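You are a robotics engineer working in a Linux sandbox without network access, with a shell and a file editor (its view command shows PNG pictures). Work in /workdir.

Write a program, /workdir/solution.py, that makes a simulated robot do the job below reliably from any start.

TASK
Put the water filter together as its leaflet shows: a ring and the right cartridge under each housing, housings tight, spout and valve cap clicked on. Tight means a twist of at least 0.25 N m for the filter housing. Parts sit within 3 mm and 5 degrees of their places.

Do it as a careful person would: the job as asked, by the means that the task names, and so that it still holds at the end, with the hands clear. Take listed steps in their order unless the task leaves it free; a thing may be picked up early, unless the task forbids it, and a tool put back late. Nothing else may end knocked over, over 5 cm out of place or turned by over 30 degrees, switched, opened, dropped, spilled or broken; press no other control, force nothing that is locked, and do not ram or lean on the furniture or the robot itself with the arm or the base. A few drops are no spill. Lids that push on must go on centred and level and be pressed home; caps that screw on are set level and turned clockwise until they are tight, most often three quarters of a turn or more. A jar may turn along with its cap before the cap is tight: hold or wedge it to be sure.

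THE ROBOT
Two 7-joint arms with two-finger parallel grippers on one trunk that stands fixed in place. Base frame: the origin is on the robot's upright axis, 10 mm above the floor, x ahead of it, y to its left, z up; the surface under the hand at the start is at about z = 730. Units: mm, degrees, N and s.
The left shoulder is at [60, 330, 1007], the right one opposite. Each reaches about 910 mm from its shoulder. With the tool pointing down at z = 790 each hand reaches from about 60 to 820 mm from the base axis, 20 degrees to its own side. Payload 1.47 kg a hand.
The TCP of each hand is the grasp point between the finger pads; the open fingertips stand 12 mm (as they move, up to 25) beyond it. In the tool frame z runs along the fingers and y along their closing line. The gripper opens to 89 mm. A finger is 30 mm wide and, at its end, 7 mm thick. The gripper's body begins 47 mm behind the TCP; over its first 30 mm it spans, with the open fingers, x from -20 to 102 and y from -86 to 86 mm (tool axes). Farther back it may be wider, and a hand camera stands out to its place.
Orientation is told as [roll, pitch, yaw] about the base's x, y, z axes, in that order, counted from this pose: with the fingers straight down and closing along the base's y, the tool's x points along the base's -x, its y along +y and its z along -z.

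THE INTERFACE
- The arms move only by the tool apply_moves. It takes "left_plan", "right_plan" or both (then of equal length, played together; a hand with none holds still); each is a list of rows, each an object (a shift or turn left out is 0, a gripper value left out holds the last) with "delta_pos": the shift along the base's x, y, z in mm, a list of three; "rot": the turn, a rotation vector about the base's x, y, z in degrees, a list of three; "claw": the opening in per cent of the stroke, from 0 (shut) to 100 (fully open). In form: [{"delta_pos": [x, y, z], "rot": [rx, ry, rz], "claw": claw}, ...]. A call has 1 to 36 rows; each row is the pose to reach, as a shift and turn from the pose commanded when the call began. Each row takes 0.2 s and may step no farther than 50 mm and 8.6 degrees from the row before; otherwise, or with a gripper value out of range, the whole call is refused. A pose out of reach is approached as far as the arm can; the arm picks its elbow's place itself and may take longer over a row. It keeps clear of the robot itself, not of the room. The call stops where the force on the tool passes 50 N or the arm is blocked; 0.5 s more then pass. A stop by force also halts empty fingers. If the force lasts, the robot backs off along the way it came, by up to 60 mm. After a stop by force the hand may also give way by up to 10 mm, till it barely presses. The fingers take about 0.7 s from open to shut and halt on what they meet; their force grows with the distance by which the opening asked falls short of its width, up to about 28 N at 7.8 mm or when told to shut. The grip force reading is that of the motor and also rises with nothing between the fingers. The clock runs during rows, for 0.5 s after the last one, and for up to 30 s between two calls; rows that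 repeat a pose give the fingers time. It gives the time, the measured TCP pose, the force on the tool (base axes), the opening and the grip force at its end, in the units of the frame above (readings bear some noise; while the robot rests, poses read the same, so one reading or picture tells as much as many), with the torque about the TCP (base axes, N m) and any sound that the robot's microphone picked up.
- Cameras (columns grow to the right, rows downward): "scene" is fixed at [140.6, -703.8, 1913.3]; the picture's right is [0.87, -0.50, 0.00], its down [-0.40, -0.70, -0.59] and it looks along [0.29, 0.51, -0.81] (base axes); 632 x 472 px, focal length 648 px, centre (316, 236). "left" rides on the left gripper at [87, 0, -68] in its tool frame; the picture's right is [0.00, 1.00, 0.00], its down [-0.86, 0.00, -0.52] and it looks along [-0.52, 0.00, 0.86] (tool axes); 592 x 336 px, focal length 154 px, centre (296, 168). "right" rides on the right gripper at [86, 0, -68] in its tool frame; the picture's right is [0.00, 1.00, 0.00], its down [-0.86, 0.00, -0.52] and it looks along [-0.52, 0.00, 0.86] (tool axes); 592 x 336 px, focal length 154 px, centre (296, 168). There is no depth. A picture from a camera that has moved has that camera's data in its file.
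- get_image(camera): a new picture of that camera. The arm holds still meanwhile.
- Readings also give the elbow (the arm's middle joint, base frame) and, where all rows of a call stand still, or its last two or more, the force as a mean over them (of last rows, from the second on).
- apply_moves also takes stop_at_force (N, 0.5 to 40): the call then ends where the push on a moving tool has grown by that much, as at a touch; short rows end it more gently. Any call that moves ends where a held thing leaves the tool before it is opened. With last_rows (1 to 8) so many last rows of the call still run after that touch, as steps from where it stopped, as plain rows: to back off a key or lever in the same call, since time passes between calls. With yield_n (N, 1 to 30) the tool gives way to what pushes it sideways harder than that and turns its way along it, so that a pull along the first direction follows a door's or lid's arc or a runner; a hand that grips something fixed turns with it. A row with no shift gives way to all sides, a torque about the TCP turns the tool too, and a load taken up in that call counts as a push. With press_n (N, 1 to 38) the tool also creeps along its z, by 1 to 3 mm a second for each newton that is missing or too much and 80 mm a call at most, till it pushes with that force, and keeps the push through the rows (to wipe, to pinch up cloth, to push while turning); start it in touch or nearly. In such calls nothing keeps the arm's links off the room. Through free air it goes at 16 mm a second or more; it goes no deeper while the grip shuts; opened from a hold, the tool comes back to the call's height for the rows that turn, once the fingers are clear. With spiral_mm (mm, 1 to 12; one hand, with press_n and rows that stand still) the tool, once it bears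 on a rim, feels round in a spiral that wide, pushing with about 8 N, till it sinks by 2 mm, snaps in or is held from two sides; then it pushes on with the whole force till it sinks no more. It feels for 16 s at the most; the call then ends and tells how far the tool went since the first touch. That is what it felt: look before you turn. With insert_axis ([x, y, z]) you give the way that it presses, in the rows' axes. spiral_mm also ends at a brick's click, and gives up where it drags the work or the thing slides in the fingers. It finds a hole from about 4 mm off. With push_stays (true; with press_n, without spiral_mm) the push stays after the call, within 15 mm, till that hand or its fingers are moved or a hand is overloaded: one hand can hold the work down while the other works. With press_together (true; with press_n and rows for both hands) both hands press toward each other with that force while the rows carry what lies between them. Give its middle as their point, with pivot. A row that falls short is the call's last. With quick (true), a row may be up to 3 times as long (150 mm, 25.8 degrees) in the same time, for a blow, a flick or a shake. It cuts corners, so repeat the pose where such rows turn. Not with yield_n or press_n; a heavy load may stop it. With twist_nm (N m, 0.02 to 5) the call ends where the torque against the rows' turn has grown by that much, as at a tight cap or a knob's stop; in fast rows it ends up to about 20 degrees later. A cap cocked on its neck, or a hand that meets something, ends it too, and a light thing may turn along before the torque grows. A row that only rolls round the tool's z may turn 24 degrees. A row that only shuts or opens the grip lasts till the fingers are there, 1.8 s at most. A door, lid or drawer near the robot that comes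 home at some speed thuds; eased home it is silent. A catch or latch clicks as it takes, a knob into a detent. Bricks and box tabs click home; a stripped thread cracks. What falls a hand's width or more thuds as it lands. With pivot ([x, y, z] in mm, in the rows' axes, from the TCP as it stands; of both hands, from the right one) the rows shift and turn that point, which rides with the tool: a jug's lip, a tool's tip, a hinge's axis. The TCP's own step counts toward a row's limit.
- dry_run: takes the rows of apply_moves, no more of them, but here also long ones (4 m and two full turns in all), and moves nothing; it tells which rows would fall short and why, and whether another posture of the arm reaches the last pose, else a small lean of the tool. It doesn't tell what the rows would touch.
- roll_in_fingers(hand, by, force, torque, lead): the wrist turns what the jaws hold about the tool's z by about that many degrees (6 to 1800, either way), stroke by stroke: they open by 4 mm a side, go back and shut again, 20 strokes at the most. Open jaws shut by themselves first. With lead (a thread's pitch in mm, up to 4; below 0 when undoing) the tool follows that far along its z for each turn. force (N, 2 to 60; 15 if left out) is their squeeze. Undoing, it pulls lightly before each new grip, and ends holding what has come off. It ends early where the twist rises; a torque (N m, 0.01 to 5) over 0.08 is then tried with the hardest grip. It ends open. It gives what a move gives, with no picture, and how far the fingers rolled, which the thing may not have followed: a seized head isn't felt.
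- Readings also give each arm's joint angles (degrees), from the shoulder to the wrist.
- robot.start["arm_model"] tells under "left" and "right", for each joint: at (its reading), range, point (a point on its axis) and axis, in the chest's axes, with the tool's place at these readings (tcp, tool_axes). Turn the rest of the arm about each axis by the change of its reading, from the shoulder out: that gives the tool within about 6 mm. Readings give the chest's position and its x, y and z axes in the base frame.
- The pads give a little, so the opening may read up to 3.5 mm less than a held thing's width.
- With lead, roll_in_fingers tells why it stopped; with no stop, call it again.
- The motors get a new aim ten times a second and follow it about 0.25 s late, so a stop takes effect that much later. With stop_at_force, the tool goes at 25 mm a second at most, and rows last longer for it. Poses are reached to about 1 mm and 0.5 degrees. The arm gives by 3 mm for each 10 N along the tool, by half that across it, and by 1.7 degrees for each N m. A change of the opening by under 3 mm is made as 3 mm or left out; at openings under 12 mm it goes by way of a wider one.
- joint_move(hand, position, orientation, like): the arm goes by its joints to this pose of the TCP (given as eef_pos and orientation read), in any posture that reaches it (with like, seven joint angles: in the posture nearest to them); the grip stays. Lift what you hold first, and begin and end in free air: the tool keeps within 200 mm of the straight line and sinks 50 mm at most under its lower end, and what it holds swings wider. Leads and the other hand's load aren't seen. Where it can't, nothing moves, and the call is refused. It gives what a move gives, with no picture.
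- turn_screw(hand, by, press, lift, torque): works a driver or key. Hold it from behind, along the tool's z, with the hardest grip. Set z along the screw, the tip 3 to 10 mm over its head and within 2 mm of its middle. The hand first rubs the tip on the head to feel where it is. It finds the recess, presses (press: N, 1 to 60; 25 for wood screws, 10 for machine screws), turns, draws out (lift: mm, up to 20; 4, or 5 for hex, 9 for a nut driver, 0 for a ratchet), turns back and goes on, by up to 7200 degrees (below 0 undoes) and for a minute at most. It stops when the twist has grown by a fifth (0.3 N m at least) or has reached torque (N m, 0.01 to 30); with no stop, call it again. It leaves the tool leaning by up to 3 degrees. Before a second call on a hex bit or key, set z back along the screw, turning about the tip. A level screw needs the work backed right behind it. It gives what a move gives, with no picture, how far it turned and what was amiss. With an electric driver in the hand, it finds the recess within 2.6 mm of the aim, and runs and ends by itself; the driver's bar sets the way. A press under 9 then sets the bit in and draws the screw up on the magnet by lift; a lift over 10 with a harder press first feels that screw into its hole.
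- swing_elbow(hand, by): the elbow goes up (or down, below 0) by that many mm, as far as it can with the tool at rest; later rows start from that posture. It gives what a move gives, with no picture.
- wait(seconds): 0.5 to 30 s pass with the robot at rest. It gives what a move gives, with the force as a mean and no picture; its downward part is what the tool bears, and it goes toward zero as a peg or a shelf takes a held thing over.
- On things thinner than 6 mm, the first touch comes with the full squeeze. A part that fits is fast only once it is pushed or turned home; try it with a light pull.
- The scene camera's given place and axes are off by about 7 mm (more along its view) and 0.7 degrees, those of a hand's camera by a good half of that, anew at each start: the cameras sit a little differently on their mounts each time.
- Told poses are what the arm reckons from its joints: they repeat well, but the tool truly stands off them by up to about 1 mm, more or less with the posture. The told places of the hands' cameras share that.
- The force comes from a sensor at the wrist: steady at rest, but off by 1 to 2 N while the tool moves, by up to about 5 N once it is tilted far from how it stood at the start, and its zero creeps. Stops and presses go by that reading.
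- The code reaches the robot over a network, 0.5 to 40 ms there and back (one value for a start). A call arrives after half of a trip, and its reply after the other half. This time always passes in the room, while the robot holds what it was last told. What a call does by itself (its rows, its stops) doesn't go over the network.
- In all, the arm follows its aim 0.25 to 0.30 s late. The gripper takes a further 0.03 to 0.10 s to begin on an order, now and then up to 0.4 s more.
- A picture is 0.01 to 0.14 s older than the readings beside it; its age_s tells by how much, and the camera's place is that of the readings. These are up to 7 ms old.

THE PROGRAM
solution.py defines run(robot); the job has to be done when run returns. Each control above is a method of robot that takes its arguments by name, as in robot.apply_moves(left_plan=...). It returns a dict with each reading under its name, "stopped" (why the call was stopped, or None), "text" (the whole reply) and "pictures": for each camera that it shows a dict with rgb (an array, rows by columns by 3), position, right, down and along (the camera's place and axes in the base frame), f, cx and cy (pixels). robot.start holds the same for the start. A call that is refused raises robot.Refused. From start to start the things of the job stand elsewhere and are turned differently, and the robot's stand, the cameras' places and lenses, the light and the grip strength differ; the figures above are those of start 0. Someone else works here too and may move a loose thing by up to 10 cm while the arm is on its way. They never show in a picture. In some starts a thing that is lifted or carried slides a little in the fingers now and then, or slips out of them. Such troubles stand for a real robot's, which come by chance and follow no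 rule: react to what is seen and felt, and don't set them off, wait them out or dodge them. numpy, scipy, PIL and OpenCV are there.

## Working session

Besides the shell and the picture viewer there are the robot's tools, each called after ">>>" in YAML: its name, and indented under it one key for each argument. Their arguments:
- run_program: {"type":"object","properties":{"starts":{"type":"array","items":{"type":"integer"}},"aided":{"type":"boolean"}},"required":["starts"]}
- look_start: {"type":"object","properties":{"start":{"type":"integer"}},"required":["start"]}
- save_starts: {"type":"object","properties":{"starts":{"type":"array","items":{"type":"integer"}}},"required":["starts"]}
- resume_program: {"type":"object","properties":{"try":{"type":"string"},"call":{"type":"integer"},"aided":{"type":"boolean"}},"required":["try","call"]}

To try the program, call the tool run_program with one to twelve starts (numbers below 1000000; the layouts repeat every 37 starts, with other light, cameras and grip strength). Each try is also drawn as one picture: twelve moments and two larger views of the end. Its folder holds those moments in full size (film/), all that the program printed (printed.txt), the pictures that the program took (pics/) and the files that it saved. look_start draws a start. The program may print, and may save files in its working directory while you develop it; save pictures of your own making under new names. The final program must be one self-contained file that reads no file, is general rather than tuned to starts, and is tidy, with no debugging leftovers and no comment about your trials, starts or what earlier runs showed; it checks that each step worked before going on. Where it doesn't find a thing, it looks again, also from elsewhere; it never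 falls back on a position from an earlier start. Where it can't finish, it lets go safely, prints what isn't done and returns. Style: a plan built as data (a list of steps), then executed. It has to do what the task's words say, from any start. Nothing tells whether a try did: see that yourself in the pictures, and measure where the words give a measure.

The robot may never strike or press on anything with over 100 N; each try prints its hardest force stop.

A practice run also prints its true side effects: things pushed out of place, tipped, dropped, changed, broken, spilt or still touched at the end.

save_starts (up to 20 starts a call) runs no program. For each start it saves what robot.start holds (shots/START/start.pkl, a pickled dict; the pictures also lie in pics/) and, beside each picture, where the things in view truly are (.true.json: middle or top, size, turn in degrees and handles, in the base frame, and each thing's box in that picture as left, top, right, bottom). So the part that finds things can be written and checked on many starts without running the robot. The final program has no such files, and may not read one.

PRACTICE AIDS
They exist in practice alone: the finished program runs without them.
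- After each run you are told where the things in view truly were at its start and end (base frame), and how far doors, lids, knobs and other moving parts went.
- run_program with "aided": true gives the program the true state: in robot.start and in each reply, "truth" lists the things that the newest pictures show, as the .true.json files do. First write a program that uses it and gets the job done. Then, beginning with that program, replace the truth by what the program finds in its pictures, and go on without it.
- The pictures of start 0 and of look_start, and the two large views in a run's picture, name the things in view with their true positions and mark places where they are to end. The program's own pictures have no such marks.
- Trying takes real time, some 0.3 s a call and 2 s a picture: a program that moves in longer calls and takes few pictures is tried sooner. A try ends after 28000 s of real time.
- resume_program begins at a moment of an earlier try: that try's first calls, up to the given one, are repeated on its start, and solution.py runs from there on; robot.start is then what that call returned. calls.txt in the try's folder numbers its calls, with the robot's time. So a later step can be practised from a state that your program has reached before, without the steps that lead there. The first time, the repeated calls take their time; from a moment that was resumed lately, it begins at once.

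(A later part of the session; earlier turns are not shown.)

```bash
cd /workdir && cat src/70_job.py
```

```text
# ---------------------------------------------------------------- the job

# Heights over the bench of a part's foot: over its seat, where it meets it, where it comes to rest, and when fastened.
Depths = namedtuple("Depths", "hover entry rest home")
DEPTHS = {RING: Depths(70, 50, 50, 32), HOUSING: Depths(156, 124, 42.3, 36), CAP: Depths(68, 46, 36.5, 35.5),
          SPOUT: Depths(88, 50, 35, 33), **dict.fromkeys((COTTON, CARBON, CERAMIC), Depths(88, 56, 32, 32))}

Step = namedtuple("Step", "title kind place finish")
PLAN = [
    Step("ring on collar 1", RING, COLLARS[0], "centre"),
    Step("ring on collar 2", RING, COLLARS[1], "centre"),
    Step("ring on collar 3", RING, COLLARS[2], "centre"),
    Step("cotton cartridge on spigot 1", COTTON, COLLARS[0], None),
    Step("carbon cartridge on spigot 2", CARBON, COLLARS[1], None),
    Step("ceramic cartridge on spigot 3", CERAMIC, COLLARS[2], None),
    Step("housing 1 screwed tight", HOUSING, COLLARS[0], "screw"),
    Step("housing 2 screwed tight", HOUSING, COLLARS[1], "screw"),
    Step("housing 3 screwed tight", HOUSING, COLLARS[2], "screw"),
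    Step("valve cap clicked on", CAP, VALVE, "click"),
    Step("spout clicked on", SPOUT, SOCKET, "click"),
]
ATTEMPTS = 14
LOOKOUTS = (0, 60, -40, 30, -80)    # how far ahead the hands stand for one look at the whole bench after another
TIGHT = 0.42


class Job:
    def __init__(self, robot):
        self.link, self.bench = Link(robot), Bench()
        self.arms = [Arm(self.link, "left"), Arm(self.link, "right")]
        self.arm = None                 # the arm that is away from its parking place
        self.part = self.held = None    # the part in its fingers, and that part's frame in the tool's
        self.placed = {}                # step: the part that is on its seat
        self.strays = {}                # kind: the part of it that was lost last

    # ---- getting about

    def begin(self):
        for arm in self.arms:
            pose = arm.pose
            arm.move(Pose(np.array([min(pose.at[0], 450), pose.at[1], 1080]), pose.turn, pose.lean))
            arm.untangle()
            arm.parked, self.arm = True, None

    def use(self, arm):
        if self.arm is not arm:
            self.park()
        self.arm, arm.parked = arm, False

    def park(self):
        if self.arm:
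            self.travel(self.arm.park_pose(), FULL_GAP)
            self.arm.untangle()
            self.arm.parked, self.arm = True, None

    def travel(self, goal, gap=None):
        arm, path = self.arm, [self.arm.pose.at_height(max(self.arm.pose.at[2], goal.at[2]))]
        if self.bench.clutter is not None:
            load = self.part and (self.part.kind, self.held)
            path = path_to(self.bench, arm, goal, max(gap or 0, arm.gap), self.part, load)
        arm.move(*path, goal, gap=gap)

    # ---- looking

    def overview(self, ahead):
        """Views of the whole bench from high up."""
        views = []
        for arm in sorted(self.arms, key=lambda arm: arm is not self.arm):
            self.use(arm)
            for pose in (Pose(np.array([470 + ahead, 130 * arm.side, 1040]), -10 * arm.side, LOOK_DOWN),
                         Pose(np.array([520 + ahead, 400 * arm.side, 1040]), 0, LOOK_DOWN), arm.park_pose()):
                self.travel(pose, FULL_GAP)
                views.append(arm.picture())
        return views

    def survey(self, ahead):
        """Find the base and the boards, calibrate both cameras on them, and find the parts."""
        bench, close = self.bench, []
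        self.begin()
        views = self.overview(ahead)
        bench.find_slabs(views)
        for arm in reversed(self.arms):
            self.use(arm)
            away = bench.base.out(BASE.middle) - arm.shoulder
            at = arm.shoulder + toward(bearing(away)) * min(np.hypot(*away[:2]) - 40, 540)
            for turn, lean in ((-90, 0), (-30, -15), (30, 15), (90, 0)):
                self.travel(arm.eased(Pose(at, bearing(away) + turn, lean).at_height(bench.top + 205)))
                close.append(arm.picture())
        (bench.base, *bench.boards), error = calibrate(self.arms, views + close, bench.slabs())
        if error > 0.6:
            raise Trouble("the pictures do not agree on the base and the boards")
        bench.top = bench.base.at[2]
        bench.orient_slabs(views + close)
        bench.take_stock(views)
        self.strays[SPOUT] = Part(SPOUT, bench.boards[0].carrying(Frame.upright((*HOLDER, BOARD.height))), [])

    def look_again(self, ahead, kind):
        """Find everything anew; a part of that kind which is still missing is sought where it was lost."""
        bench, views = self.bench, self.overview(ahead)
        bench.follow_slabs(views)
        bench.take_stock(views)
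        if bench.lacks(kind) and kind in self.strays:
            bench.parts.append(self.strays[kind])
            self.find_again(self.strays[kind])

    def look_at(self, point, turn):
        """A view of a point from close above, with the camera on that side if the arm allows."""
        arm, site, options = self.arm, Site(self.bench, point), []
        inward = toward(bearing(arm.shoulder - point))
        for off, lean, back, rise in product(range(-90, 91, 30), (0, 20), (0, 50, 100, 180), (85, 130, 190)):
            pose = Pose(point + rise * UP + back * inward, turn + off, lean)
            if arm.slack(pose) > 8:
                options.append((abs(off) + lean + back + rise, pose))
        for _, pose in sorted(options, key=lambda option: option[0]):
            if site.passes(pose, FULL_GAP, None):
                self.travel(pose, FULL_GAP)
                return arm.picture()
        raise Lost("there is no place to look from")

    def look_round(self, point):
        heading = bearing(point - self.arm.shoulder)
        nearer = 50 if wrap(self.arm.pose.turn - heading) > 0 else -50
        return [self.look_at(point, heading + turn) for turn in (nearer, -nearer)]

    def forget(self, part):
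        self.bench.parts.remove(part)
        self.strays[part.kind] = part

    def find_again(self, part):
        """Look for a part round where it was last known; it is forgotten if it is not there."""
        bench, kind = self.bench, part.kind
        views = self.look_round(np.array([*part.middle[:2], bench.top + (120 if kind is SPOUT else 55)]))
        bench.follow_boards(views)
        spots = bench.spots[flat_distance(bench.spots, part.middle) < 150]
        frame = next(bench.sightings(kind, views, spots, 3, part), None)
        if frame is None:
            self.forget(part)
            raise Trouble(f"the {kind.name} is not where it was")
        part.frame, part.views = frame, views

    def still_there(self, part, view):
        """Whether a close view shows a part where it is believed to be; if so it sharpens that belief."""
        kind, before = part.kind, part.frame
        shift, least = (0.5, kind.least_score / 2) if kind is SPOUT else (4, kind.least_score)
        turns = range(-40, 41, 2) if kind is SPOUT and before.tilt < 10 else [0]
        self.bench.follow_boards([view])
        frame, score = climb(kind, [before.nudged([0, 0, 0, 0, 0, turn]) for turn in turns], [view],
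                             [shift, shift, 0, 0, 0, shift])
        turned = len(turns) > 1 and abs(wrap(frame.yaw - before.yaw)) > 4
        if score < least or turned or flat_distance(frame.out(kind.middle), part.middle) > 5:
            return False
        part.views = part.views + [view, view]
        part.frame = self.bench.settle(kind, before, part.views)
        return True

    # ---- carrying

    def in_fingers(self, kind):
        return 1.5 < self.arm.gap < 12 if kind is RING else abs(self.arm.gap - kind.width) < 5

    def check_grip(self):
        if not self.in_fingers(self.part.kind):
            raise Trouble(f"the {self.part.kind.name} has slipped out")

    def pick(self, part, carry):
        arm, kind, before = carry.arm, part.kind, part.frame
        out = way_out(kind, before, carry.pick)
        self.use(arm)
        self.travel(carry.pick.shifted(out), kind.opening + 25 * kind.thin)
        if not self.still_there(part, arm.picture()):
            self.find_again(part)
            raise Trouble(f"the {kind.name} has moved")
        if part.frame.axis @ before.axis < 0.9:
            raise Trouble(f"the {kind.name} lies another way than it seemed")
        hold = before.into(carry.pick.at)
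        if kind is not SPOUT:
            hold = UP * np.clip(hold[2], 0, kind.height)
        grip = carry.pick.shifted(part.frame.out(hold) - before.out(hold))
        arm.move(grip.shifted(out - 14 * unit(out)), gap=kind.opening)
        mishap = None
        if arm.feel_to(grip, 3.0 if kind is RING else 4.0, 1.5 if kind is RING else 5.0):
            mishap = arm.pose.at[2] > grip.at[2] + 3.5 and "met something over"
            arm.jog(0.5 * UP)
        if not mishap:
            arm.set_gap(0)
            mishap = not self.in_fingers(kind) and "missed"
        if mishap:
            arm.set_gap(kind.opening)
            arm.move(grip.shifted(out))
            self.find_again(part)
            raise Trouble(f"the fingers {mishap} the {kind.name}")
        self.part, self.held = part, between_pads(kind, part.frame.seen_from(arm.frame), arm.gap)
        stuck = arm.feel_to(arm.pose.shifted(28 * UP), 7.0)
        self.check_grip()
        if stuck:
            arm.relax()
            self.release()
            raise Lost(f"the {kind.name} is stuck")

    def sight_load(self):
        """Take a picture, and find in it how the held part now sits in the fingers."""
        self.check_grip()
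        part, view = self.part, self.arm.picture()
        part.frame = view.tool.carrying(self.held)
        if part.kind is not SPOUT:
            part.frame = sight_in_hand(part.kind, part.frame, view)
            self.held = part.frame.seen_from(view.tool)
        return view

    def has_room(self, place):
        return Site(self.bench, place.at, self.part).ease(self.arm, place, self.part.kind.width + 8) is not None

    def release(self, frame=None):
        """Let go of the held part, which then has that frame, and draw the hand back."""
        arm, part = self.arm, self.part
        part.frame, part.views = frame or arm.frame.carrying(self.held), []
        self.part = self.held = None
        arm.set_gap(14 if part.kind is RING else arm.gap + 9)
        arm.move(arm.pose.shifted(way_out(part.kind, part.frame, arm.pose)), step=15.0)

    def set_down(self, place, goal):
        """Put the held part on the bench and see how it has come to rest."""
        part = self.part
        self.travel(place.shifted(40 * UP))
        self.sight_load()
        level = holding(self.held, goal, place.turn)
        if self.has_room(level):
            place = level
        self.arm.move(place.shifted(30 * UP))
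        self.arm.feel_to(place.shifted(-12 * UP), 3.0, 2.5)
        self.release()
        self.find_again(part)

    # ---- seating

    def seat(self, step, height):
        return self.bench.base.carrying(Frame.upright((*step.place, height)))

    def over_seat(self, step, turn, height):
        return holding(self.held, self.seat(step, height), turn)

    def foot_height(self):
        return self.arm.frame.out(self.held.at)[2] - self.bench.top

    def sink(self, step):
        """Feel straight down, giving way to the side; tells whether the held part gets to its seat."""
        arm, rest = self.arm, DEPTHS[step.kind].rest
        while True:
            left = self.foot_height() - rest
            arm.feel_to(arm.pose.shifted(-(left + 2) * UP), 4.0, 5.0 if left > 30 else 3.0)
            met = self.foot_height()
            for _ in range(4):
                self.check_grip()
                if self.foot_height() < rest + 3 or arm.bear_down(8):
                    break
            arm.relax()
            if not rest + 3 < self.foot_height() < met - 2:
                return self.foot_height() <= rest + 3

    def is_socketed(self):
        """Whether the held part's foot resists a small shift to the side."""
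        arm = self.arm
        side, before = arm.frame.axes[:, 1], arm.push
        arm.jog(3 * side)
        resistance = (before - arm.push) @ side
        arm.jog(-3 * side)
        return resistance > 1.2

    def lower(self, step, turn):
        """Bring the held part from close over its seat down onto it; tells whether it gets there."""
        arm, entry = self.arm, DEPTHS[step.kind].entry
        for height in (entry + 9, entry + 5):
            if arm.feel_to(self.over_seat(step, turn, height), 4.0):
                break
        if step.kind is RING:
            arm.feel_to(self.over_seat(step, turn, entry - 5), 3.0, 1.5)
            seated = self.foot_height() < entry + 4
        else:
            seated = self.sink(step) and (step.kind is not SPOUT or self.is_socketed())
        if not seated:
            arm.jog(max(entry + 9 - self.foot_height(), 5) * UP)
        self.check_grip()
        return seated

    def gauge(self, step, turn):
        """Find how far the held part has slid in the fingers, by standing it on the rim of its seat."""
        arm, depths, aside = self.arm, DEPTHS[step.kind], 11 * toward(turn + 90)
        arm.move(self.over_seat(step, turn, depths.hover).shifted(aside))
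        if arm.feel_to(self.over_seat(step, turn, depths.entry - 6).shifted(aside), 3.0, 3.0):
            slide = self.foot_height() - depths.entry
            if abs(slide) > 2:
                self.held = arm.frame.carrying(self.held).shifted(-slide * UP).seen_from(arm.frame)
        arm.jog((depths.entry + 12 - self.foot_height()) * UP)

    def aim(self, step, turn):
        """Bring the held part over its seat, and look at both."""
        self.travel(self.over_seat(step, turn, DEPTHS[step.kind].hover))
        self.bench.follow_base([self.sight_load()])
        place = self.over_seat(step, turn, DEPTHS[step.kind].rest)
        if abs(place.lean - self.arm.pose.lean) > 8 and not self.has_room(place):
            raise Trouble(f"the {step.kind.name} has swung in the fingers")

    def insert(self, step, turn):
        """Lower the held part onto its seat; if it meets the rim, it is tried a little to each side."""
        self.aim(step, turn)
        if self.lower(step, turn):
            return
        self.aim(step, turn)
        if step.kind not in (RING, CAP):
            self.gauge(step, turn)
        held = self.held
        for miss in likely_misses(step.kind, held):
            self.held = swung(held, *miss)
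            if self.lower(step, turn):
                return
        self.held = held
        raise Lost(f"the {step.kind.name} does not go onto its seat")

    def mark(self, step, part, seated):
        part.seated = seated
        if seated:
            part.frame, self.placed[step] = self.seat(step, DEPTHS[step.kind].home), part
        else:
            del self.placed[step]

    def bring(self, step):
        """Carry a part one stage toward its seat; one that lies on the seat already comes first."""
        bench, kind, depths = self.bench, step.kind, DEPTHS[step.kind]
        goal, options = self.seat(step, depths.rest), []
        parts = [part for part in bench.loose(kind) if flat_distance(part.middle, goal.at) < 58] or bench.loose(kind)
        for part in sorted(parts, key=lambda part: part.frame.tilt):
            if kind is RING and flat_distance(part.middle, goal.at) < 19:
                return self.mark(step, part, True)
            if part.frame.tilt < 45 or not options:
                carry = next_carry(bench, self.arms, part, goal, depths.hover - depths.rest)
                options += [(carry, part)] if carry else []
        choice = (max(options, key=lambda option: option[0].ease, default=None)
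                  or first(make_room(bench, self.arms, part) for part in parts))
        if not choice:
            raise Lost(f"no {kind.name} can be taken")
        carry, part = choice
        self.pick(part, carry)
        if flat_distance(carry.goal.at, goal.at) > 1:
            return self.set_down(carry.place, carry.goal)
        self.link.heard = ""
        self.insert(step, facing(self.held, carry.goal) if kind is SPOUT else carry.place.turn)
        if carry.goal is not goal:
            self.release(Frame(self.seat(step, depths.rest).at, carry.goal.axes))
            return self.find_again(part)
        if step.finish == "click":
            self.push_home(5 if kind is CAP else 40)
        self.mark(step, part, True)
        return self.release(part.frame)

    # ---- finishing a seated part

    def approach(self, part, poses, gap):
        """Bring a hand over the easiest of some poses at a seated part; gives that pose."""
        site = Site(self.bench, part.middle, part)
        marks = [(site.ease(arm, pose, gap, 30 * UP), arm, pose) for arm in self.arms for pose in poses]
        marks = [mark for mark in marks if mark[0] is not None]
        if not marks:
            raise Trouble(f"neither hand reaches the {part.kind.name}")
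        _, arm, pose = max(marks, key=lambda mark: mark[0])
        self.use(arm)
        self.travel(arm.eased(pose.shifted(way_out(part.kind, part.frame, pose) + 10 * UP)), max(gap, 40))
        before = part.frame.at
        self.bench.follow_base([arm.picture()])
        return pose.shifted(part.frame.at - before)

    def centre(self, step, part):
        """See that a ring has dropped round its collar, and push it across if it has caught on the rim."""
        for tries_left in range(3, -1, -1):
            part.views = self.look_round(part.frame.at)
            views = list(part.views)
            self.bench.follow_base(views)
            home = part.frame
            seeds = [home.nudged([*aside[:2], up, *np.cross(UP, unit(aside)) * slant])
                     for aside in grid(np.arange(-18, 19, 6), np.arange(-18, 19, 6), 0).reshape(-1, 3)
                     for up, slant in ((0, 0), (9, 18), (15, 0))]
            frame, score = climb(RING, seeds, views, [3] * 3 + [6] * 3)
            frame, _ = refine(RING.shapes, frame, views, frame, [5] * 3 + [15] * 3)
            off = flat_distance(frame.at, home.at)
            if score > 0.25 and off < 4 and frame.at[2] < home.at[2] + 4.5 and frame.tilt < 9:
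                return
            if score < 0.25 or off > 21 or not tries_left:
                break
            self.push_ring(part, bearing(frame.at - home.at), off)
        self.mark(step, part, False)
        self.find_again(part)
        raise Trouble("the ring has not dropped round its collar")

    def push_ring(self, part, side, off):
        at = part.frame.at + (RING.radius + 7) * toward(side)
        pose = self.approach(part, [Pose(at + (tip_depth(lean, 0) + 1) * UP, side + turn, lean)
                                    for turn in (90, -90) for lean in (0, 25)], 0)
        start = pose.shifted((off + 5) * toward(side))
        self.arm.move(start.shifted(25 * UP), gap=0)
        if self.arm.feel_to(start, 3.0, 2.5):
            self.arm.jog(0.7 * UP)
        self.arm.feel_to(pose.at_height(self.arm.pose.at[2]), 4.0, 2.5)
        self.arm.jog(30 * UP + 3 * toward(side))

    def touch_top(self, part):
        """Set the shut fingers on a seated part; gives how far it stands over its final height."""
        turns, crown = ((-20, 0, 20, 160, 180, 200), 34) if part.kind is SPOUT else (range(0, 360, 15), 0)
        poses = [Pose(np.zeros(3), part.frame.yaw + turn, lean) for turn in turns for lean in range(0, 49, 12)]
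        top = part.frame.out([crown, 0, part.kind.height])
        poses = [p.shifted(top + 3 * UP - p.frame.out([-13.0 * (p.lean > 0), 0, tip_length(0)])) for p in poses]
        pose = self.approach(part, poses, 0)
        self.arm.move(pose.shifted(16 * UP), gap=0)
        self.arm.feel_to(pose.shifted(-8 * UP), 4.0, 2.0)
        return self.arm.pose.at[2] - pose.at[2] + 3

    def push_home(self, travel, give=1.0):
        """Push straight down, a little at a time, till the click is heard."""
        arm, start = self.arm, self.arm.pose
        for _ in range(40):
            if "snap" in self.link.heard or start.at[2] - arm.pose.at[2] > travel or arm.bear_down(41, give):
                break
        arm.relax()

    def roll(self, part, by):
        """Turn a seated housing; tells how far the fingers rolled and whether it came tight."""
        at = part.frame.out(88 * UP)
        pose = self.approach(part, [Pose(at, turn, 0.0) for turn in range(0, 360, 15)], HOUSING.opening)
        arm = self.arm
        arm.move(pose.shifted(45 * UP), gap=HOUSING.opening)
        if arm.feel_to(pose, 5.0):
            raise Trouble("the fingers met the housing's top")
        reply = self.link.call("roll_in_fingers", hand=arm.name, by=by, force=40,
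                               torque=TIGHT if by > 0 else 2 * TIGHT, lead=3 if by > 0 else -3)
        if arm.gap < HOUSING.width + 5:
            arm.set_gap(HOUSING.opening)
        arm.move(arm.pose.at_height(at[2] + 55), step=15.0)
        return reply["fingers rolled"], "rose to the torque" in reply["text"]

    def screw(self, step, part):
        """Screw a housing tight; one that comes tight early and still stands high is undone again."""
        rolled, tight = self.roll(part, 1080)
        if not tight:
            raise Trouble("the housing is not tight yet")
        if rolled < 540 and self.touch_top(part) > 3:
            self.arm.jog(20 * UP)
            self.roll(part, -rolled - 180)
            raise Trouble("the housing had caught askew")
        self.arm.jog(10 * UP)

    def click(self, step, part):
        """See that a part has clicked; one that has not is pressed on with the fingertips."""
        if "snap" not in self.link.heard:
            self.touch_top(part)
            self.push_home(7, give=0.0)
            self.arm.jog(30 * UP)
        if "snap" not in self.link.heard:
            self.mark(step, part, False)
            raise Trouble(f"the {part.kind.name} has not clicked")

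    # ---- running the plan

    def recover(self):
        """Get the hand up and put down whatever it still holds."""
        arm, part = self.arm, self.part
        if part and not self.in_fingers(part.kind):
            part.frame = Frame.upright([*arm.frame.out(self.held.at)[:2], self.bench.top])
            self.forget(part)
            self.part = self.held = None
        if arm:
            arm.jog(40 * (UP if self.part else -arm.frame.axis))
            arm.idle = arm.read("force")
        if self.part:
            self.put_aside()

    def put_aside(self):
        bench, arm, part = self.bench, self.arm, self.part
        ways = sorted(resting(part.kind), key=lambda way: way.tilt)
        goals = (way.shifted(spot) for way, spot in product(ways, bench.clearings_near(arm.pose.at, part)))
        for goal in spout_beds(bench, part, arm.pose.at) if part.kind is SPOUT else goals:
            place = best_place(Site(bench, goal.at, part), arm, part.kind, self.held, goal, 40)
            if place and place[0] > 4:
                return self.set_down(place[1], goal)
        arm.feel_to(arm.pose.at_height(bench.top), 3.0)
        return self.release()

    def do(self, step):
        """Work at a step till it is done; tells whether it is."""
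        bench, upset, lookouts = self.bench, None, list(LOOKOUTS)
        for _ in range(ATTEMPTS):
            try:
                if upset:
                    self.recover()
                if bench.clutter is None or isinstance(upset, Lost) or (lookouts and bench.lacks(step.kind)):
                    if not lookouts:
                        return False
                    if bench.clutter is None:
                        self.survey(lookouts.pop(0))
                    else:
                        self.look_again(lookouts.pop(0), step.kind)
                upset = None
                if step not in self.placed:
                    self.bring(step)
                if step in self.placed:
                    if step.finish:
                        getattr(self, step.finish)(step, self.placed[step])
                    return True
            except Trouble as trouble:
                print(f"{step.title}: {trouble}")
                upset = trouble
        self.recover()
        return False


def run(robot):
    job, steps = Job(robot), list(PLAN)
    try:
        while steps and job.do(steps[0]):
            print("done:", steps.pop(0).title)
        job.park()
    except Trouble as trouble:
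        print("stopped:", trouble)
    if steps:
        print("not done:", "; ".join(step.title for step in steps))
```

```bash
cd /workdir && cat src/40_parts.py src/50_bench.py
```

```text
# ---------------------------------------------------------------- the parts
# A part's origin is the middle of its foot, and z is its axis.

class Kind:
    """A sort of part: its shapes, how wide it is in the fingers and the heights to take it at."""

    def __init__(self, name, count, shapes, height, radius, width, holds, least_score, marks=()):
        self.name, self.count, self.least_score = name, count, least_score
        self.shapes, self.features = shapes, [*shapes, *marks]
        self.height, self.radius, self.width, self.holds = height, radius, width, holds
        self.middle, self.opening = UP * height / 2, width + (14 if width > 9 else 11)
        self.surface = np.concatenate([shape.surface for shape in shapes])
        self.thin = isinstance(shapes[0], Tube)
        self.core = self.surface[::5] if self.thin else np.linspace(0.1, 0.9, 4)[:, None] * height * UP

    def distance(self, points):
        return np.min([shape.distance(points) for shape in self.shapes], axis=0)


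def cartridge(name, colour):
    return Kind(f"{name} cartridge", 1, [Drum(colour, 18.2, 0, 92)], 92, 18.2, 36.4, (70, 80, 87, 60), 0.42,
                [Bore(6.3, 92, 1), Bore(6.3, 0, -1)])


BEND = np.radians(np.arange(0, 181, 7.5))
ARCH = np.column_stack([38 - 38 * np.cos(BEND), 0 * BEND, 113 + 38 * np.sin(BEND)])
SWAN_NECK = np.concatenate([np.arange(3, 110, 7.0)[:, None] * UP, ARCH, [(76, 0, 108), (76, 0, 103)]])

RING = Kind("sealing ring", 3, [Tube("red", 2.1, 26.3 * toward(np.arange(0, 360, 8.0)) + 2 * UP)],
            4, 28, 8.8, (0,), 0.4)
COTTON, CARBON, CERAMIC = cartridge("cotton", "white"), cartridge("carbon", "black"), cartridge("ceramic", "orange")
HOUSING = Kind("housing", 3, [Drum("tint", 26.3, 16, 96, (1,), 7.0), Drum("blue", 28.5, 0, 16, (-1,), weight=2.0)],
               96, 28.5, 52.4, (74, 84, 60), 0.27)
CAP = Kind("valve cap", 1, [Drum("blue", 13.1, 0, 18, bevel=1.0)], 19, 13.5, 26.8, (9.5,), 0.35)
SPOUT = Kind("spout", 1, [Tube("chrome", 5.0, SWAN_NECK)], 156, 5, 10.0, (116, 100, 84), 0.25,
             [Tube("grey", 5.0, ARCH[5:-5], weight=2.0)])


def agreement(kind, ats, axes, views, margin):
    """For each of many poses, how far the views show the kind's colours inside its outline only."""
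    total = count = 0.0
    for view, shape in product(views, kind.features):
        eyes = np.einsum("ni,nij->nj", view.camera().at - ats, axes)
        points, normals, counts = shape.outline(eyes)
        apart = margin + 1.3 * np.linalg.norm(eyes - kind.middle, axis=1)[:, None, None] / view.focal
        inner, outer = (view.project((points + step * normals) @ axes.transpose(0, 2, 1) + ats[:, None])
                        for step in (-np.minimum(apart, shape.radius), apart))
        weight = shape.weight * counts * view.sample("open", inner) * view.sample("open", outer)
        total += (weight * view.stands_out(shape.colour, inner, outer)).sum(1)
        count += (0.8 * weight + 0.2 * shape.weight * counts).sum(1)
    return total / np.maximum(count, 30.0)


def edge_length(kind, ats, axes, views, margin):
    """For each of many poses, about how many pixels of its outline lie on edges of the right colour."""
    total = 0.0
    for view, shape in product(views, kind.features):
        eyes = np.einsum("ni,nij->nj", view.camera().at - ats, axes)
        points, normals, counts = shape.outline(eyes)
        apart = 0.6 * margin + 1.3 * np.linalg.norm(eyes[:, None] - points, axis=-1, keepdims=True) / view.focal
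        across = np.array([view.project((points + step * apart * normals) @ axes.transpose(0, 2, 1) + ats[:, None])
                           for step in (-2.5, -1, 1, 2.5)])
        changes = np.diff(np.log(view.sample("rgb", across) + 12), axis=0)
        within, at_edge, beyond = ramp(np.linalg.norm(changes, axis=-1), 0.05, 0.35)
        fit = 0.6 * (at_edge - 0.5 * np.maximum(within, beyond)) + 0.4 * view.stands_out(shape.colour, *across[1:3])
        spacing = np.linalg.norm(across[1] - np.roll(across[1], 1, axis=1), axis=-1)
        weight = counts * np.minimum(spacing, np.roll(spacing, -1, axis=1)) * view.sample("open", across[1:3]).prod(0)
        total += shape.weight * (weight * (fit - 0.15)).sum(1)
    return total


def climb(kind, seeds, views, spread, anchor=None, measure=agreement):
    """From the seed frames, the best frame that a narrowing random search finds, and its score.

    spread is the size of its first shifts and turns: about the anchor, or else about the part's middle.
    """
    random = np.random.default_rng(0)
    ats, axes = np.array([seed.at for seed in seeds]), np.array([seed.axes for seed in seeds])
    basis = anchor.axes if anchor else np.eye(3)
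    for scale in 0.8 ** np.arange(12):
        scores = measure(kind, ats, axes, views, 3 * scale)
        best = np.argsort(-scores)[:8]
        found = Frame(ats[best[0]], axes[best[0]]), float(scores[best[0]])
        ats, axes = ats[np.resize(best, 96)], axes[np.resize(best, 96)]
        noise = random.normal(size=(96, 6)) * spread * scale * (np.arange(96) >= len(best))[:, None]
        pivots, turns = anchor.at if anchor else ats + axes @ kind.middle, rotation(noise[:, 3:] @ basis.T)
        ats, axes = pivots + np.einsum("nij,nj->ni", turns, ats - pivots) + noise[:, :3] @ basis.T, turns @ axes
    return found


def refine(shapes, frame, views, anchor, spread, reaches=(3, 2)):
    """Fit outlines to edges.  spread tells how far the frame may shift and turn in the anchor's axes.

    Gives the frame, and the share of the expected outline that was found there.
    """
    local, x = frame.seen_from(anchor), np.zeros(6)

    def placed(x):
        return anchor.carrying(Frame(x[:3], rotation(x[3:]))).carrying(local)

    def errors(x):
        return np.concatenate([e.errors(placed(x)) for e in edges])

    for reach in reaches:
        edges = [Edges(view, shape, placed(x), reach) for view, shape in product(views, shapes)]
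        x = solve(errors, x, np.array(spread, float))
    return placed(x), (abs(errors(x)) < 1.2).sum() / max(sum(e.expected for e in edges), 12)


def sight_in_hand(kind, believed, view):
    """Where a held part is: as believed, slid straight down or also swung, whichever first explains the view."""
    closing = view.tool.axes[:, 1]
    grip = Frame(view.tool.at, np.column_stack([np.cross(closing, UP), closing, UP]))
    if kind is RING:
        return refine(kind.shapes, believed, [view], grip, [3, 1, 3, 6, 6, 6], (8, 5, 3, 2))[0]
    fits = []
    for slide, swing, spread in ((0, 0, [0.25, 0.25, 0.25, 0, 0.2, 0]), (0.5, 0, [0.15, 0.25, 2, 0, 0.1, 0]),
                                 (0.5, 60, [3, 0.3, 3, 0, 4, 0])):
        seeds = [grip.carrying(Frame(-down * UP, rotation([0, angle, 0]))).carrying(believed.seen_from(grip))
                 for down in np.arange(0, slide * kind.height + 1, 4) for angle in range(-swing, swing + 1, 6)]
        fits.append(climb(kind, seeds, [view], spread, grip, edge_length))
    frames, lengths = [believed, fits[1][0], fits[2][0]], np.array([length for _, length in fits])
    return frames[np.argmax(lengths >= np.array([0.55, 0.75, 1.0]) * lengths.max() - 3)]


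def flipped(kind, frame):
    return frame.carrying(Frame(2 * kind.middle, rotation([180, 0, 0])))


def hole_down(frame, views):
    """A cap's frame, turned over if need be so that its foot is the end with the hole."""
    vote, spokes = 0.0, toward(np.arange(0, 360, 30.0))
    for view, (end, z) in product(views, ((-1, 0), (1, CAP.height))):
        eye = frame.into(view.camera().at) - z * UP
        pixels = np.array([view.project(frame.out(radius * spokes + z * UP)) for radius in (2, 8.5)])
        middle, face = np.log(view.sample("rgb", pixels)[..., 2] + 1)
        weight = ramp(end * unit(eye)[2], 0.15, 0.7) * view.sample("open", pixels).min() / (eye @ eye)
        vote += weight * end * (np.median(face) - np.quantile(middle, 0.25) - 0.2)
    return flipped(CAP, frame) if vote > 0 else frame


def resting(kind):
    """The ways a part can rest on a flat top with its middle over the origin."""
    standing = {SPOUT: [], HOUSING: [0, 180], CAP: [0, 180]}.get(kind, [0])
    frames = [Frame(UP * kind.height * flip / 180, rotation([flip, 0, 0])) for flip in standing]
    for roll, yaw in product({RING: [], SPOUT: [90, -90]}.get(kind, [90]), range(0, 360, 10 if kind is SPOUT else 30)):
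        axes = rotation(UP * yaw) @ rotation([roll, 0, 0])
        frames.append(Frame(UP * kind.radius - axes @ kind.middle, axes))
    return frames


def search(kind, views, spots, tries):
    """The best (frame, score) pairs for parts that rest near any of the spots, best first."""
    ats, axes = [], []
    for way in resting(kind):
        likely = evidence(views, kind.shapes[0].colour, spots[:, None] + way.out(kind.core)).mean(1)
        ats.extend(spots[likely > (0.15 if kind.thin else 0.4)] + way.at)
        axes.extend([way.axes] * (len(ats) - len(axes)))
    ats, axes, found = np.reshape(ats, (-1, 3)), np.reshape(axes, (-1, 3, 3)), []
    scores = np.concatenate([[]] + [agreement(kind, ats[i:i + 500], axes[i:i + 500], views, 4.0)
                                    for i in range(0, len(ats), 500)])
    middles = ats + axes @ kind.middle
    while len(found) < tries and scores.max(initial=0) > 0.1:
        close = flat_distance(middles, middles[scores.argmax()]) < 35
        fits = []
        for group in (close & (axes[:, 2, 2] > 0.5), close & (axes[:, 2, 2] <= 0.5)):
            seeds = [Frame(ats[i], axes[i]) for i in np.argsort(-scores * group)[:8] if group[i]]
            if seeds:
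                frame, score = climb(kind, seeds, views, [5, 5, 3, 6, 6, 10])
                fits.append((frame, score - 0.06 * (frame.tilt > 50)))
        found.append(max(fits, key=lambda fit: fit[1]))
        scores[close | (flat_distance(middles, found[-1][0].out(kind.middle)) < 35)] = 0
    return sorted(found, key=lambda fit: -fit[1])


def score_of(kind, frame, views):
    return float(agreement(kind, frame.at[None], frame.axes[None], views, 1.0)[0])


# ---------------------------------------------------------------- what is on the bench

COLLARS, VALVE, SOCKET = [(-85.0, 0.0), (0.0, 0.0), (85.0, 0.0)], (168.7, -26.0), (168.7, 26.0)    # on the base
RING_RESTS, HOLDER = [(-90.0, 40.0), (0.0, 40.0), (90.0, 40.0)], (89.5, -45.0)                  # on the seal board
SPOUT_SAG = 1.0     # how far the spout leans in its holder
INLET = (-136.0, 0.0, 16.0)
FITTINGS = np.concatenate(
    [Drum("white", radius, 32, top).surface + (*place, 0) for place, radius, top in
     [(c, 22, 46) for c in COLLARS] + [(c, 5.5, 56) for c in COLLARS] + [(VALVE, 5, 46), (SOCKET, 11, 50)]]
    + [grid(np.arange(-130, 211, 10), np.arange(-50, 51, 10), 32).reshape(-1, 3)])
STANDS = np.concatenate([Drum("teal", 9, 8, 28).surface + (*HOLDER, 0)] + [
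    grid(x + np.arange(-32, 33, 4), y + np.array([-13, -9, 9, 13]), 12.5).reshape(-1, 3) for x, y in RING_RESTS])
CELL = 5.0
XS, YS = np.arange(200, 1000, CELL), np.arange(-850, 750, CELL)


def grown(mask, distance):
    return CELL * ndimage.distance_transform_edt(~mask) <= distance


class Part:
    def __init__(self, kind, frame, views):
        self.kind, self.frame, self.seated = kind, frame, False
        self.views = views      # those that show it where it is now

    @property
    def middle(self):
        return self.frame.out(self.kind.middle)


class Bench:
    """The base, the boards, the parts, and a mound over everything else that stands there."""

    def __init__(self):
        self.top, self.base, self.boards, self.parts = 740.0, None, [], []
        self.spots = self.clutter = self.clearings = None

    def find_slabs(self, views):
        base = find_slab(views, BASE, self.top, XS, YS, range(0, 180, 4))
        boards = []
        while len(boards) < 2 and None not in boards:
            boards.append(find_slab(views, BOARD, self.top, XS, YS, range(-88, 92, 4), boards))
        if None in (base, *boards):
            raise Trouble("the base or a board is not in sight")
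        self.base, self.boards = base, boards

    def orient_slabs(self, views):
        """Turn the base's frame so that its dark fittings and its blue inlet fit, and put the seal board first."""
        def whiteness(base):
            patch = grid(np.arange(-6, 7, 3), np.arange(-6, 7, 3), 0)
            points = base.out([patch + (*VALVE, 35), patch + (*SOCKET, 50)])
            return evidence(views, "shade", points).mean() - 0.3 * evidence(views, "blue", base.out([INLET]))[0]

        def rings_on(board):
            points = np.concatenate([RING.surface + (*rest, 16) for rest in RING_RESTS])
            return evidence(views, "red", board.out(points)).mean()

        self.base = min(self.base, reverse(BASE, self.base), key=whiteness)
        self.boards = sorted((max(board, reverse(BOARD, board), key=rings_on) for board in self.boards),
                             key=rings_on, reverse=True)

    def move_slab(self, slab, old, new):
        """Move all that stands on a slab along with it."""
        for part in self.parts:
            if slab.outside(old.into(part.frame.at)) < 0:
                part.frame, part.views = new.carrying(part.frame.seen_from(old)), []
        return new

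    def fit_slab(self, slab, frame, views, shift, turn):
        for view in views:
            view.cover(self.parts)
        return refine([slab], frame, views, frame, [shift, shift, 0.01, 0.001, 0.001, turn], (12, 7, 4, 2))

    def follow_base(self, views):
        """Fit the base to close views, for it slides a little as parts are pushed on."""
        base, share = self.fit_slab(BASE, self.base, views, 1.5, 1)
        if share < 0.25:
            raise Lost("the base is not where it was")
        self.base = self.move_slab(BASE, self.base, base)

    def seek_slab(self, slab, old, views):
        """The best fit of a slab within a hand's length of where it was, and its share."""
        xs, ys = (np.arange(-300, 301, CELL) + centre for centre in old.out(slab.middle)[:2])
        new = find_slab(views, slab, self.top, xs, ys, old.yaw + np.arange(-40, 41, 4), within=120) or old
        return max((self.fit_slab(slab, frame, views, 9, 5) for frame in (old, new)), key=lambda fit: fit[1])

    def follow_boards(self, views):
        """Follow a board where close views show that it has slid."""
        for i, old in enumerate(self.boards):
            if flat_distance(old.at, views[0].tool.at) < 220:
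                new, share = self.fit_slab(BOARD, old, views, 4, 2)
                if share < 0.5:
                    new, share = self.seek_slab(BOARD, old, views)
                if share > 0.5 and flat_distance(new.out(BOARD.rim), old.out(BOARD.rim)).mean() > 2:
                    self.boards[i] = self.move_slab(BOARD, old, new)

    def follow_slabs(self, views):
        """Find the base and the boards again, near where they were."""
        self.base, *self.boards = (self.move_slab(slab, old, self.seek_slab(slab, old, views)[0])
                                   for slab, old in self.slabs())

    def slabs(self):
        return [(BASE, self.base)] + [(BOARD, board) for board in self.boards]

    def floor(self, points):
        """The height of the flat top under points."""
        heights = [slab.height * (slab.outside(frame.into(points)) < 0) for slab, frame in self.slabs()]
        return self.top + np.max(heights, axis=0)

    def map_clutter(self, wood):
        cells = grid(XS, YS, self.top)
        known = self.floor(cells) > self.top
        for part in self.parts:
            known |= flat_distance(cells, part.middle) < (75 if part.frame.tilt > 45 else 40)
        known = grown(known, 15)
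        behind_edge = np.maximum.accumulate(~grown(wood < 0.35, 10), axis=0)
        other = ~grown(~grown((wood < 0.35) & ~known & behind_edge, 60), 60) & ~known
        depth = CELL * ndimage.distance_transform_edt(other)
        self.clutter = (cells + UP * np.minimum(25 + 1.8 * depth, 270)[..., None])[::3, ::3][other[::3, ::3]]
        taken = (wood < 0.35) | other | (self.floor(cells) > self.top) | grown(~behind_edge, 20)
        self.clearings = cells[::8, ::8][~grown(taken, 48)[::8, ::8]]

    def loose(self, kind):
        return [part for part in self.parts if part.kind is kind and not part.seated]

    def lacks(self, kind):
        return kind.count - sum(part.kind is kind for part in self.parts)

    def clearings_near(self, point, ignoring):
        clearings = self.clearings[self.room(self.clearings + 20 * UP, ignoring) > 45]
        return clearings[np.argsort(flat_distance(clearings, point))][:40]

    def room(self, points, ignoring=None):
        """The distance of points from the inlet and from all known parts but one."""
        return np.min([np.linalg.norm(points - self.base.out(INLET), axis=-1) - 12]
                      + [p.kind.distance(p.frame.into(points)) for p in self.parts if p is not ignoring], axis=0)

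    def obstacles(self, ignoring):
        return np.concatenate([self.base.out(FITTINGS), self.boards[0].out(STANDS)]
                              + [board.out(BOARD.rim + BOARD.height * UP) for board in self.boards]
                              + [p.frame.out(p.kind.surface) for p in self.parts if p is not ignoring])

    def perched(self, kind, views, ignoring):
        """Fits of a spout in its holder or socket, and of a housing over a cartridge."""
        places = {SPOUT: [self.boards[0].out((*HOLDER, BOARD.height)), self.base.out((*SOCKET, 35))],
                  HOUSING: [self.base.out((*collar, 42)) for collar in COLLARS]}.get(kind, [])
        others = [part for part in self.parts if part.kind is kind and part is not ignoring]
        for at in places:
            if all(flat_distance(at, part.frame.at) > 20 for part in others):
                seeds = [Frame(at, rotation(UP * yaw) @ rotation([0, SPOUT_SAG, 0])) for yaw in range(0, 360, 3)]
                upright = Frame.upright(at)
                yield climb(kind, seeds if kind is SPOUT else [upright], views, [0, 0, 0, 0, 0, 2], upright)

    def sightings(self, kind, views, spots, tries, ignoring=None):
        """The frames at which the views show a part of that kind that is not known already."""
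        perched = sorted(self.perched(kind, views, ignoring), key=lambda fit: -fit[1])
        yield from (frame for frame, score in perched if score > 0.7 * kind.least_score)
        spots = spots[self.room(spots + 10 * UP, ignoring) > 2] + 6 * UP * (kind is RING)
        for frame, score in search(kind, views, spots, tries):
            room = self.room(frame.out(kind.core), ignoring)
            if score > kind.least_score and (np.median(room) > 3 if kind is RING else room.min() > 0):
                yield self.settle(kind, frame, views)

    def take_stock(self, views):
        cells = grid(XS, YS, self.top)
        wood = evidence(views, "wood", cells)
        cells[..., 2] = self.floor(cells)
        on_bench = ~grown(~grown(~grown(wood < 0.35, 10) | (cells[..., 2] > self.top), 70), 70)
        self.spots = cells[::2, ::2][on_bench[::2, ::2]]
        self.parts = [part for part in self.parts if part.seated]
        for kind in (CERAMIC, CARBON, COTTON, HOUSING, RING, CAP, SPOUT):
            for _, frame in zip(range(self.lacks(kind)), self.sightings(kind, views, self.spots, 2 * kind.count + 3)):
                self.parts.append(Part(kind, frame, views))
        self.map_clutter(wood)

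    def settle(self, kind, frame, views):
        """Fit a part finely; one that is about upright stands square on what is under it."""
        if kind is SPOUT:
            spread = [0.3, 0.3, 0, 0.3, 0.3, 2] if frame.tilt < 10 else [1.5] * 6
            return climb(kind, [frame], views, spread, Frame.upright(frame.at))[0]
        middle = Frame.upright(frame.out(kind.middle))
        free, _ = refine(kind.shapes, frame, views, middle, [5] * 3 + [15] * 3, (4, 3, 2))
        if kind is CAP:
            free = hole_down(free, views)
        elif free.tilt > 120 and kind is not HOUSING:
            free = flipped(kind, free)
        slant = min(free.tilt, 180 - free.tilt)
        if slant > 45:
            return free
        at = free.out(kind.middle) - kind.middle
        floors = self.floor(at + 9 * toward(np.arange(0, 360, 45.0)))
        floor = floors[np.argmin(abs(floors - at[2]))]
        on_floor = at[2] < floor + (4 if kind is RING or floor > self.top + 20 else 9)
        square = Frame.upright([*at[:2], floor if on_floor else at[2]])
        square, _ = refine(kind.shapes, flipped(kind, square) if free.tilt > 90 else square, views, square,
                           [5, 5, 0.01 if on_floor else 3] + [0.001] * 3, (4, 3, 2))
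        leans = kind in (RING, CAP) or score_of(kind, free, views) > score_of(kind, square, views) + 0.08
        return free if leans and slant > (6 if kind is RING else 13) else square
```

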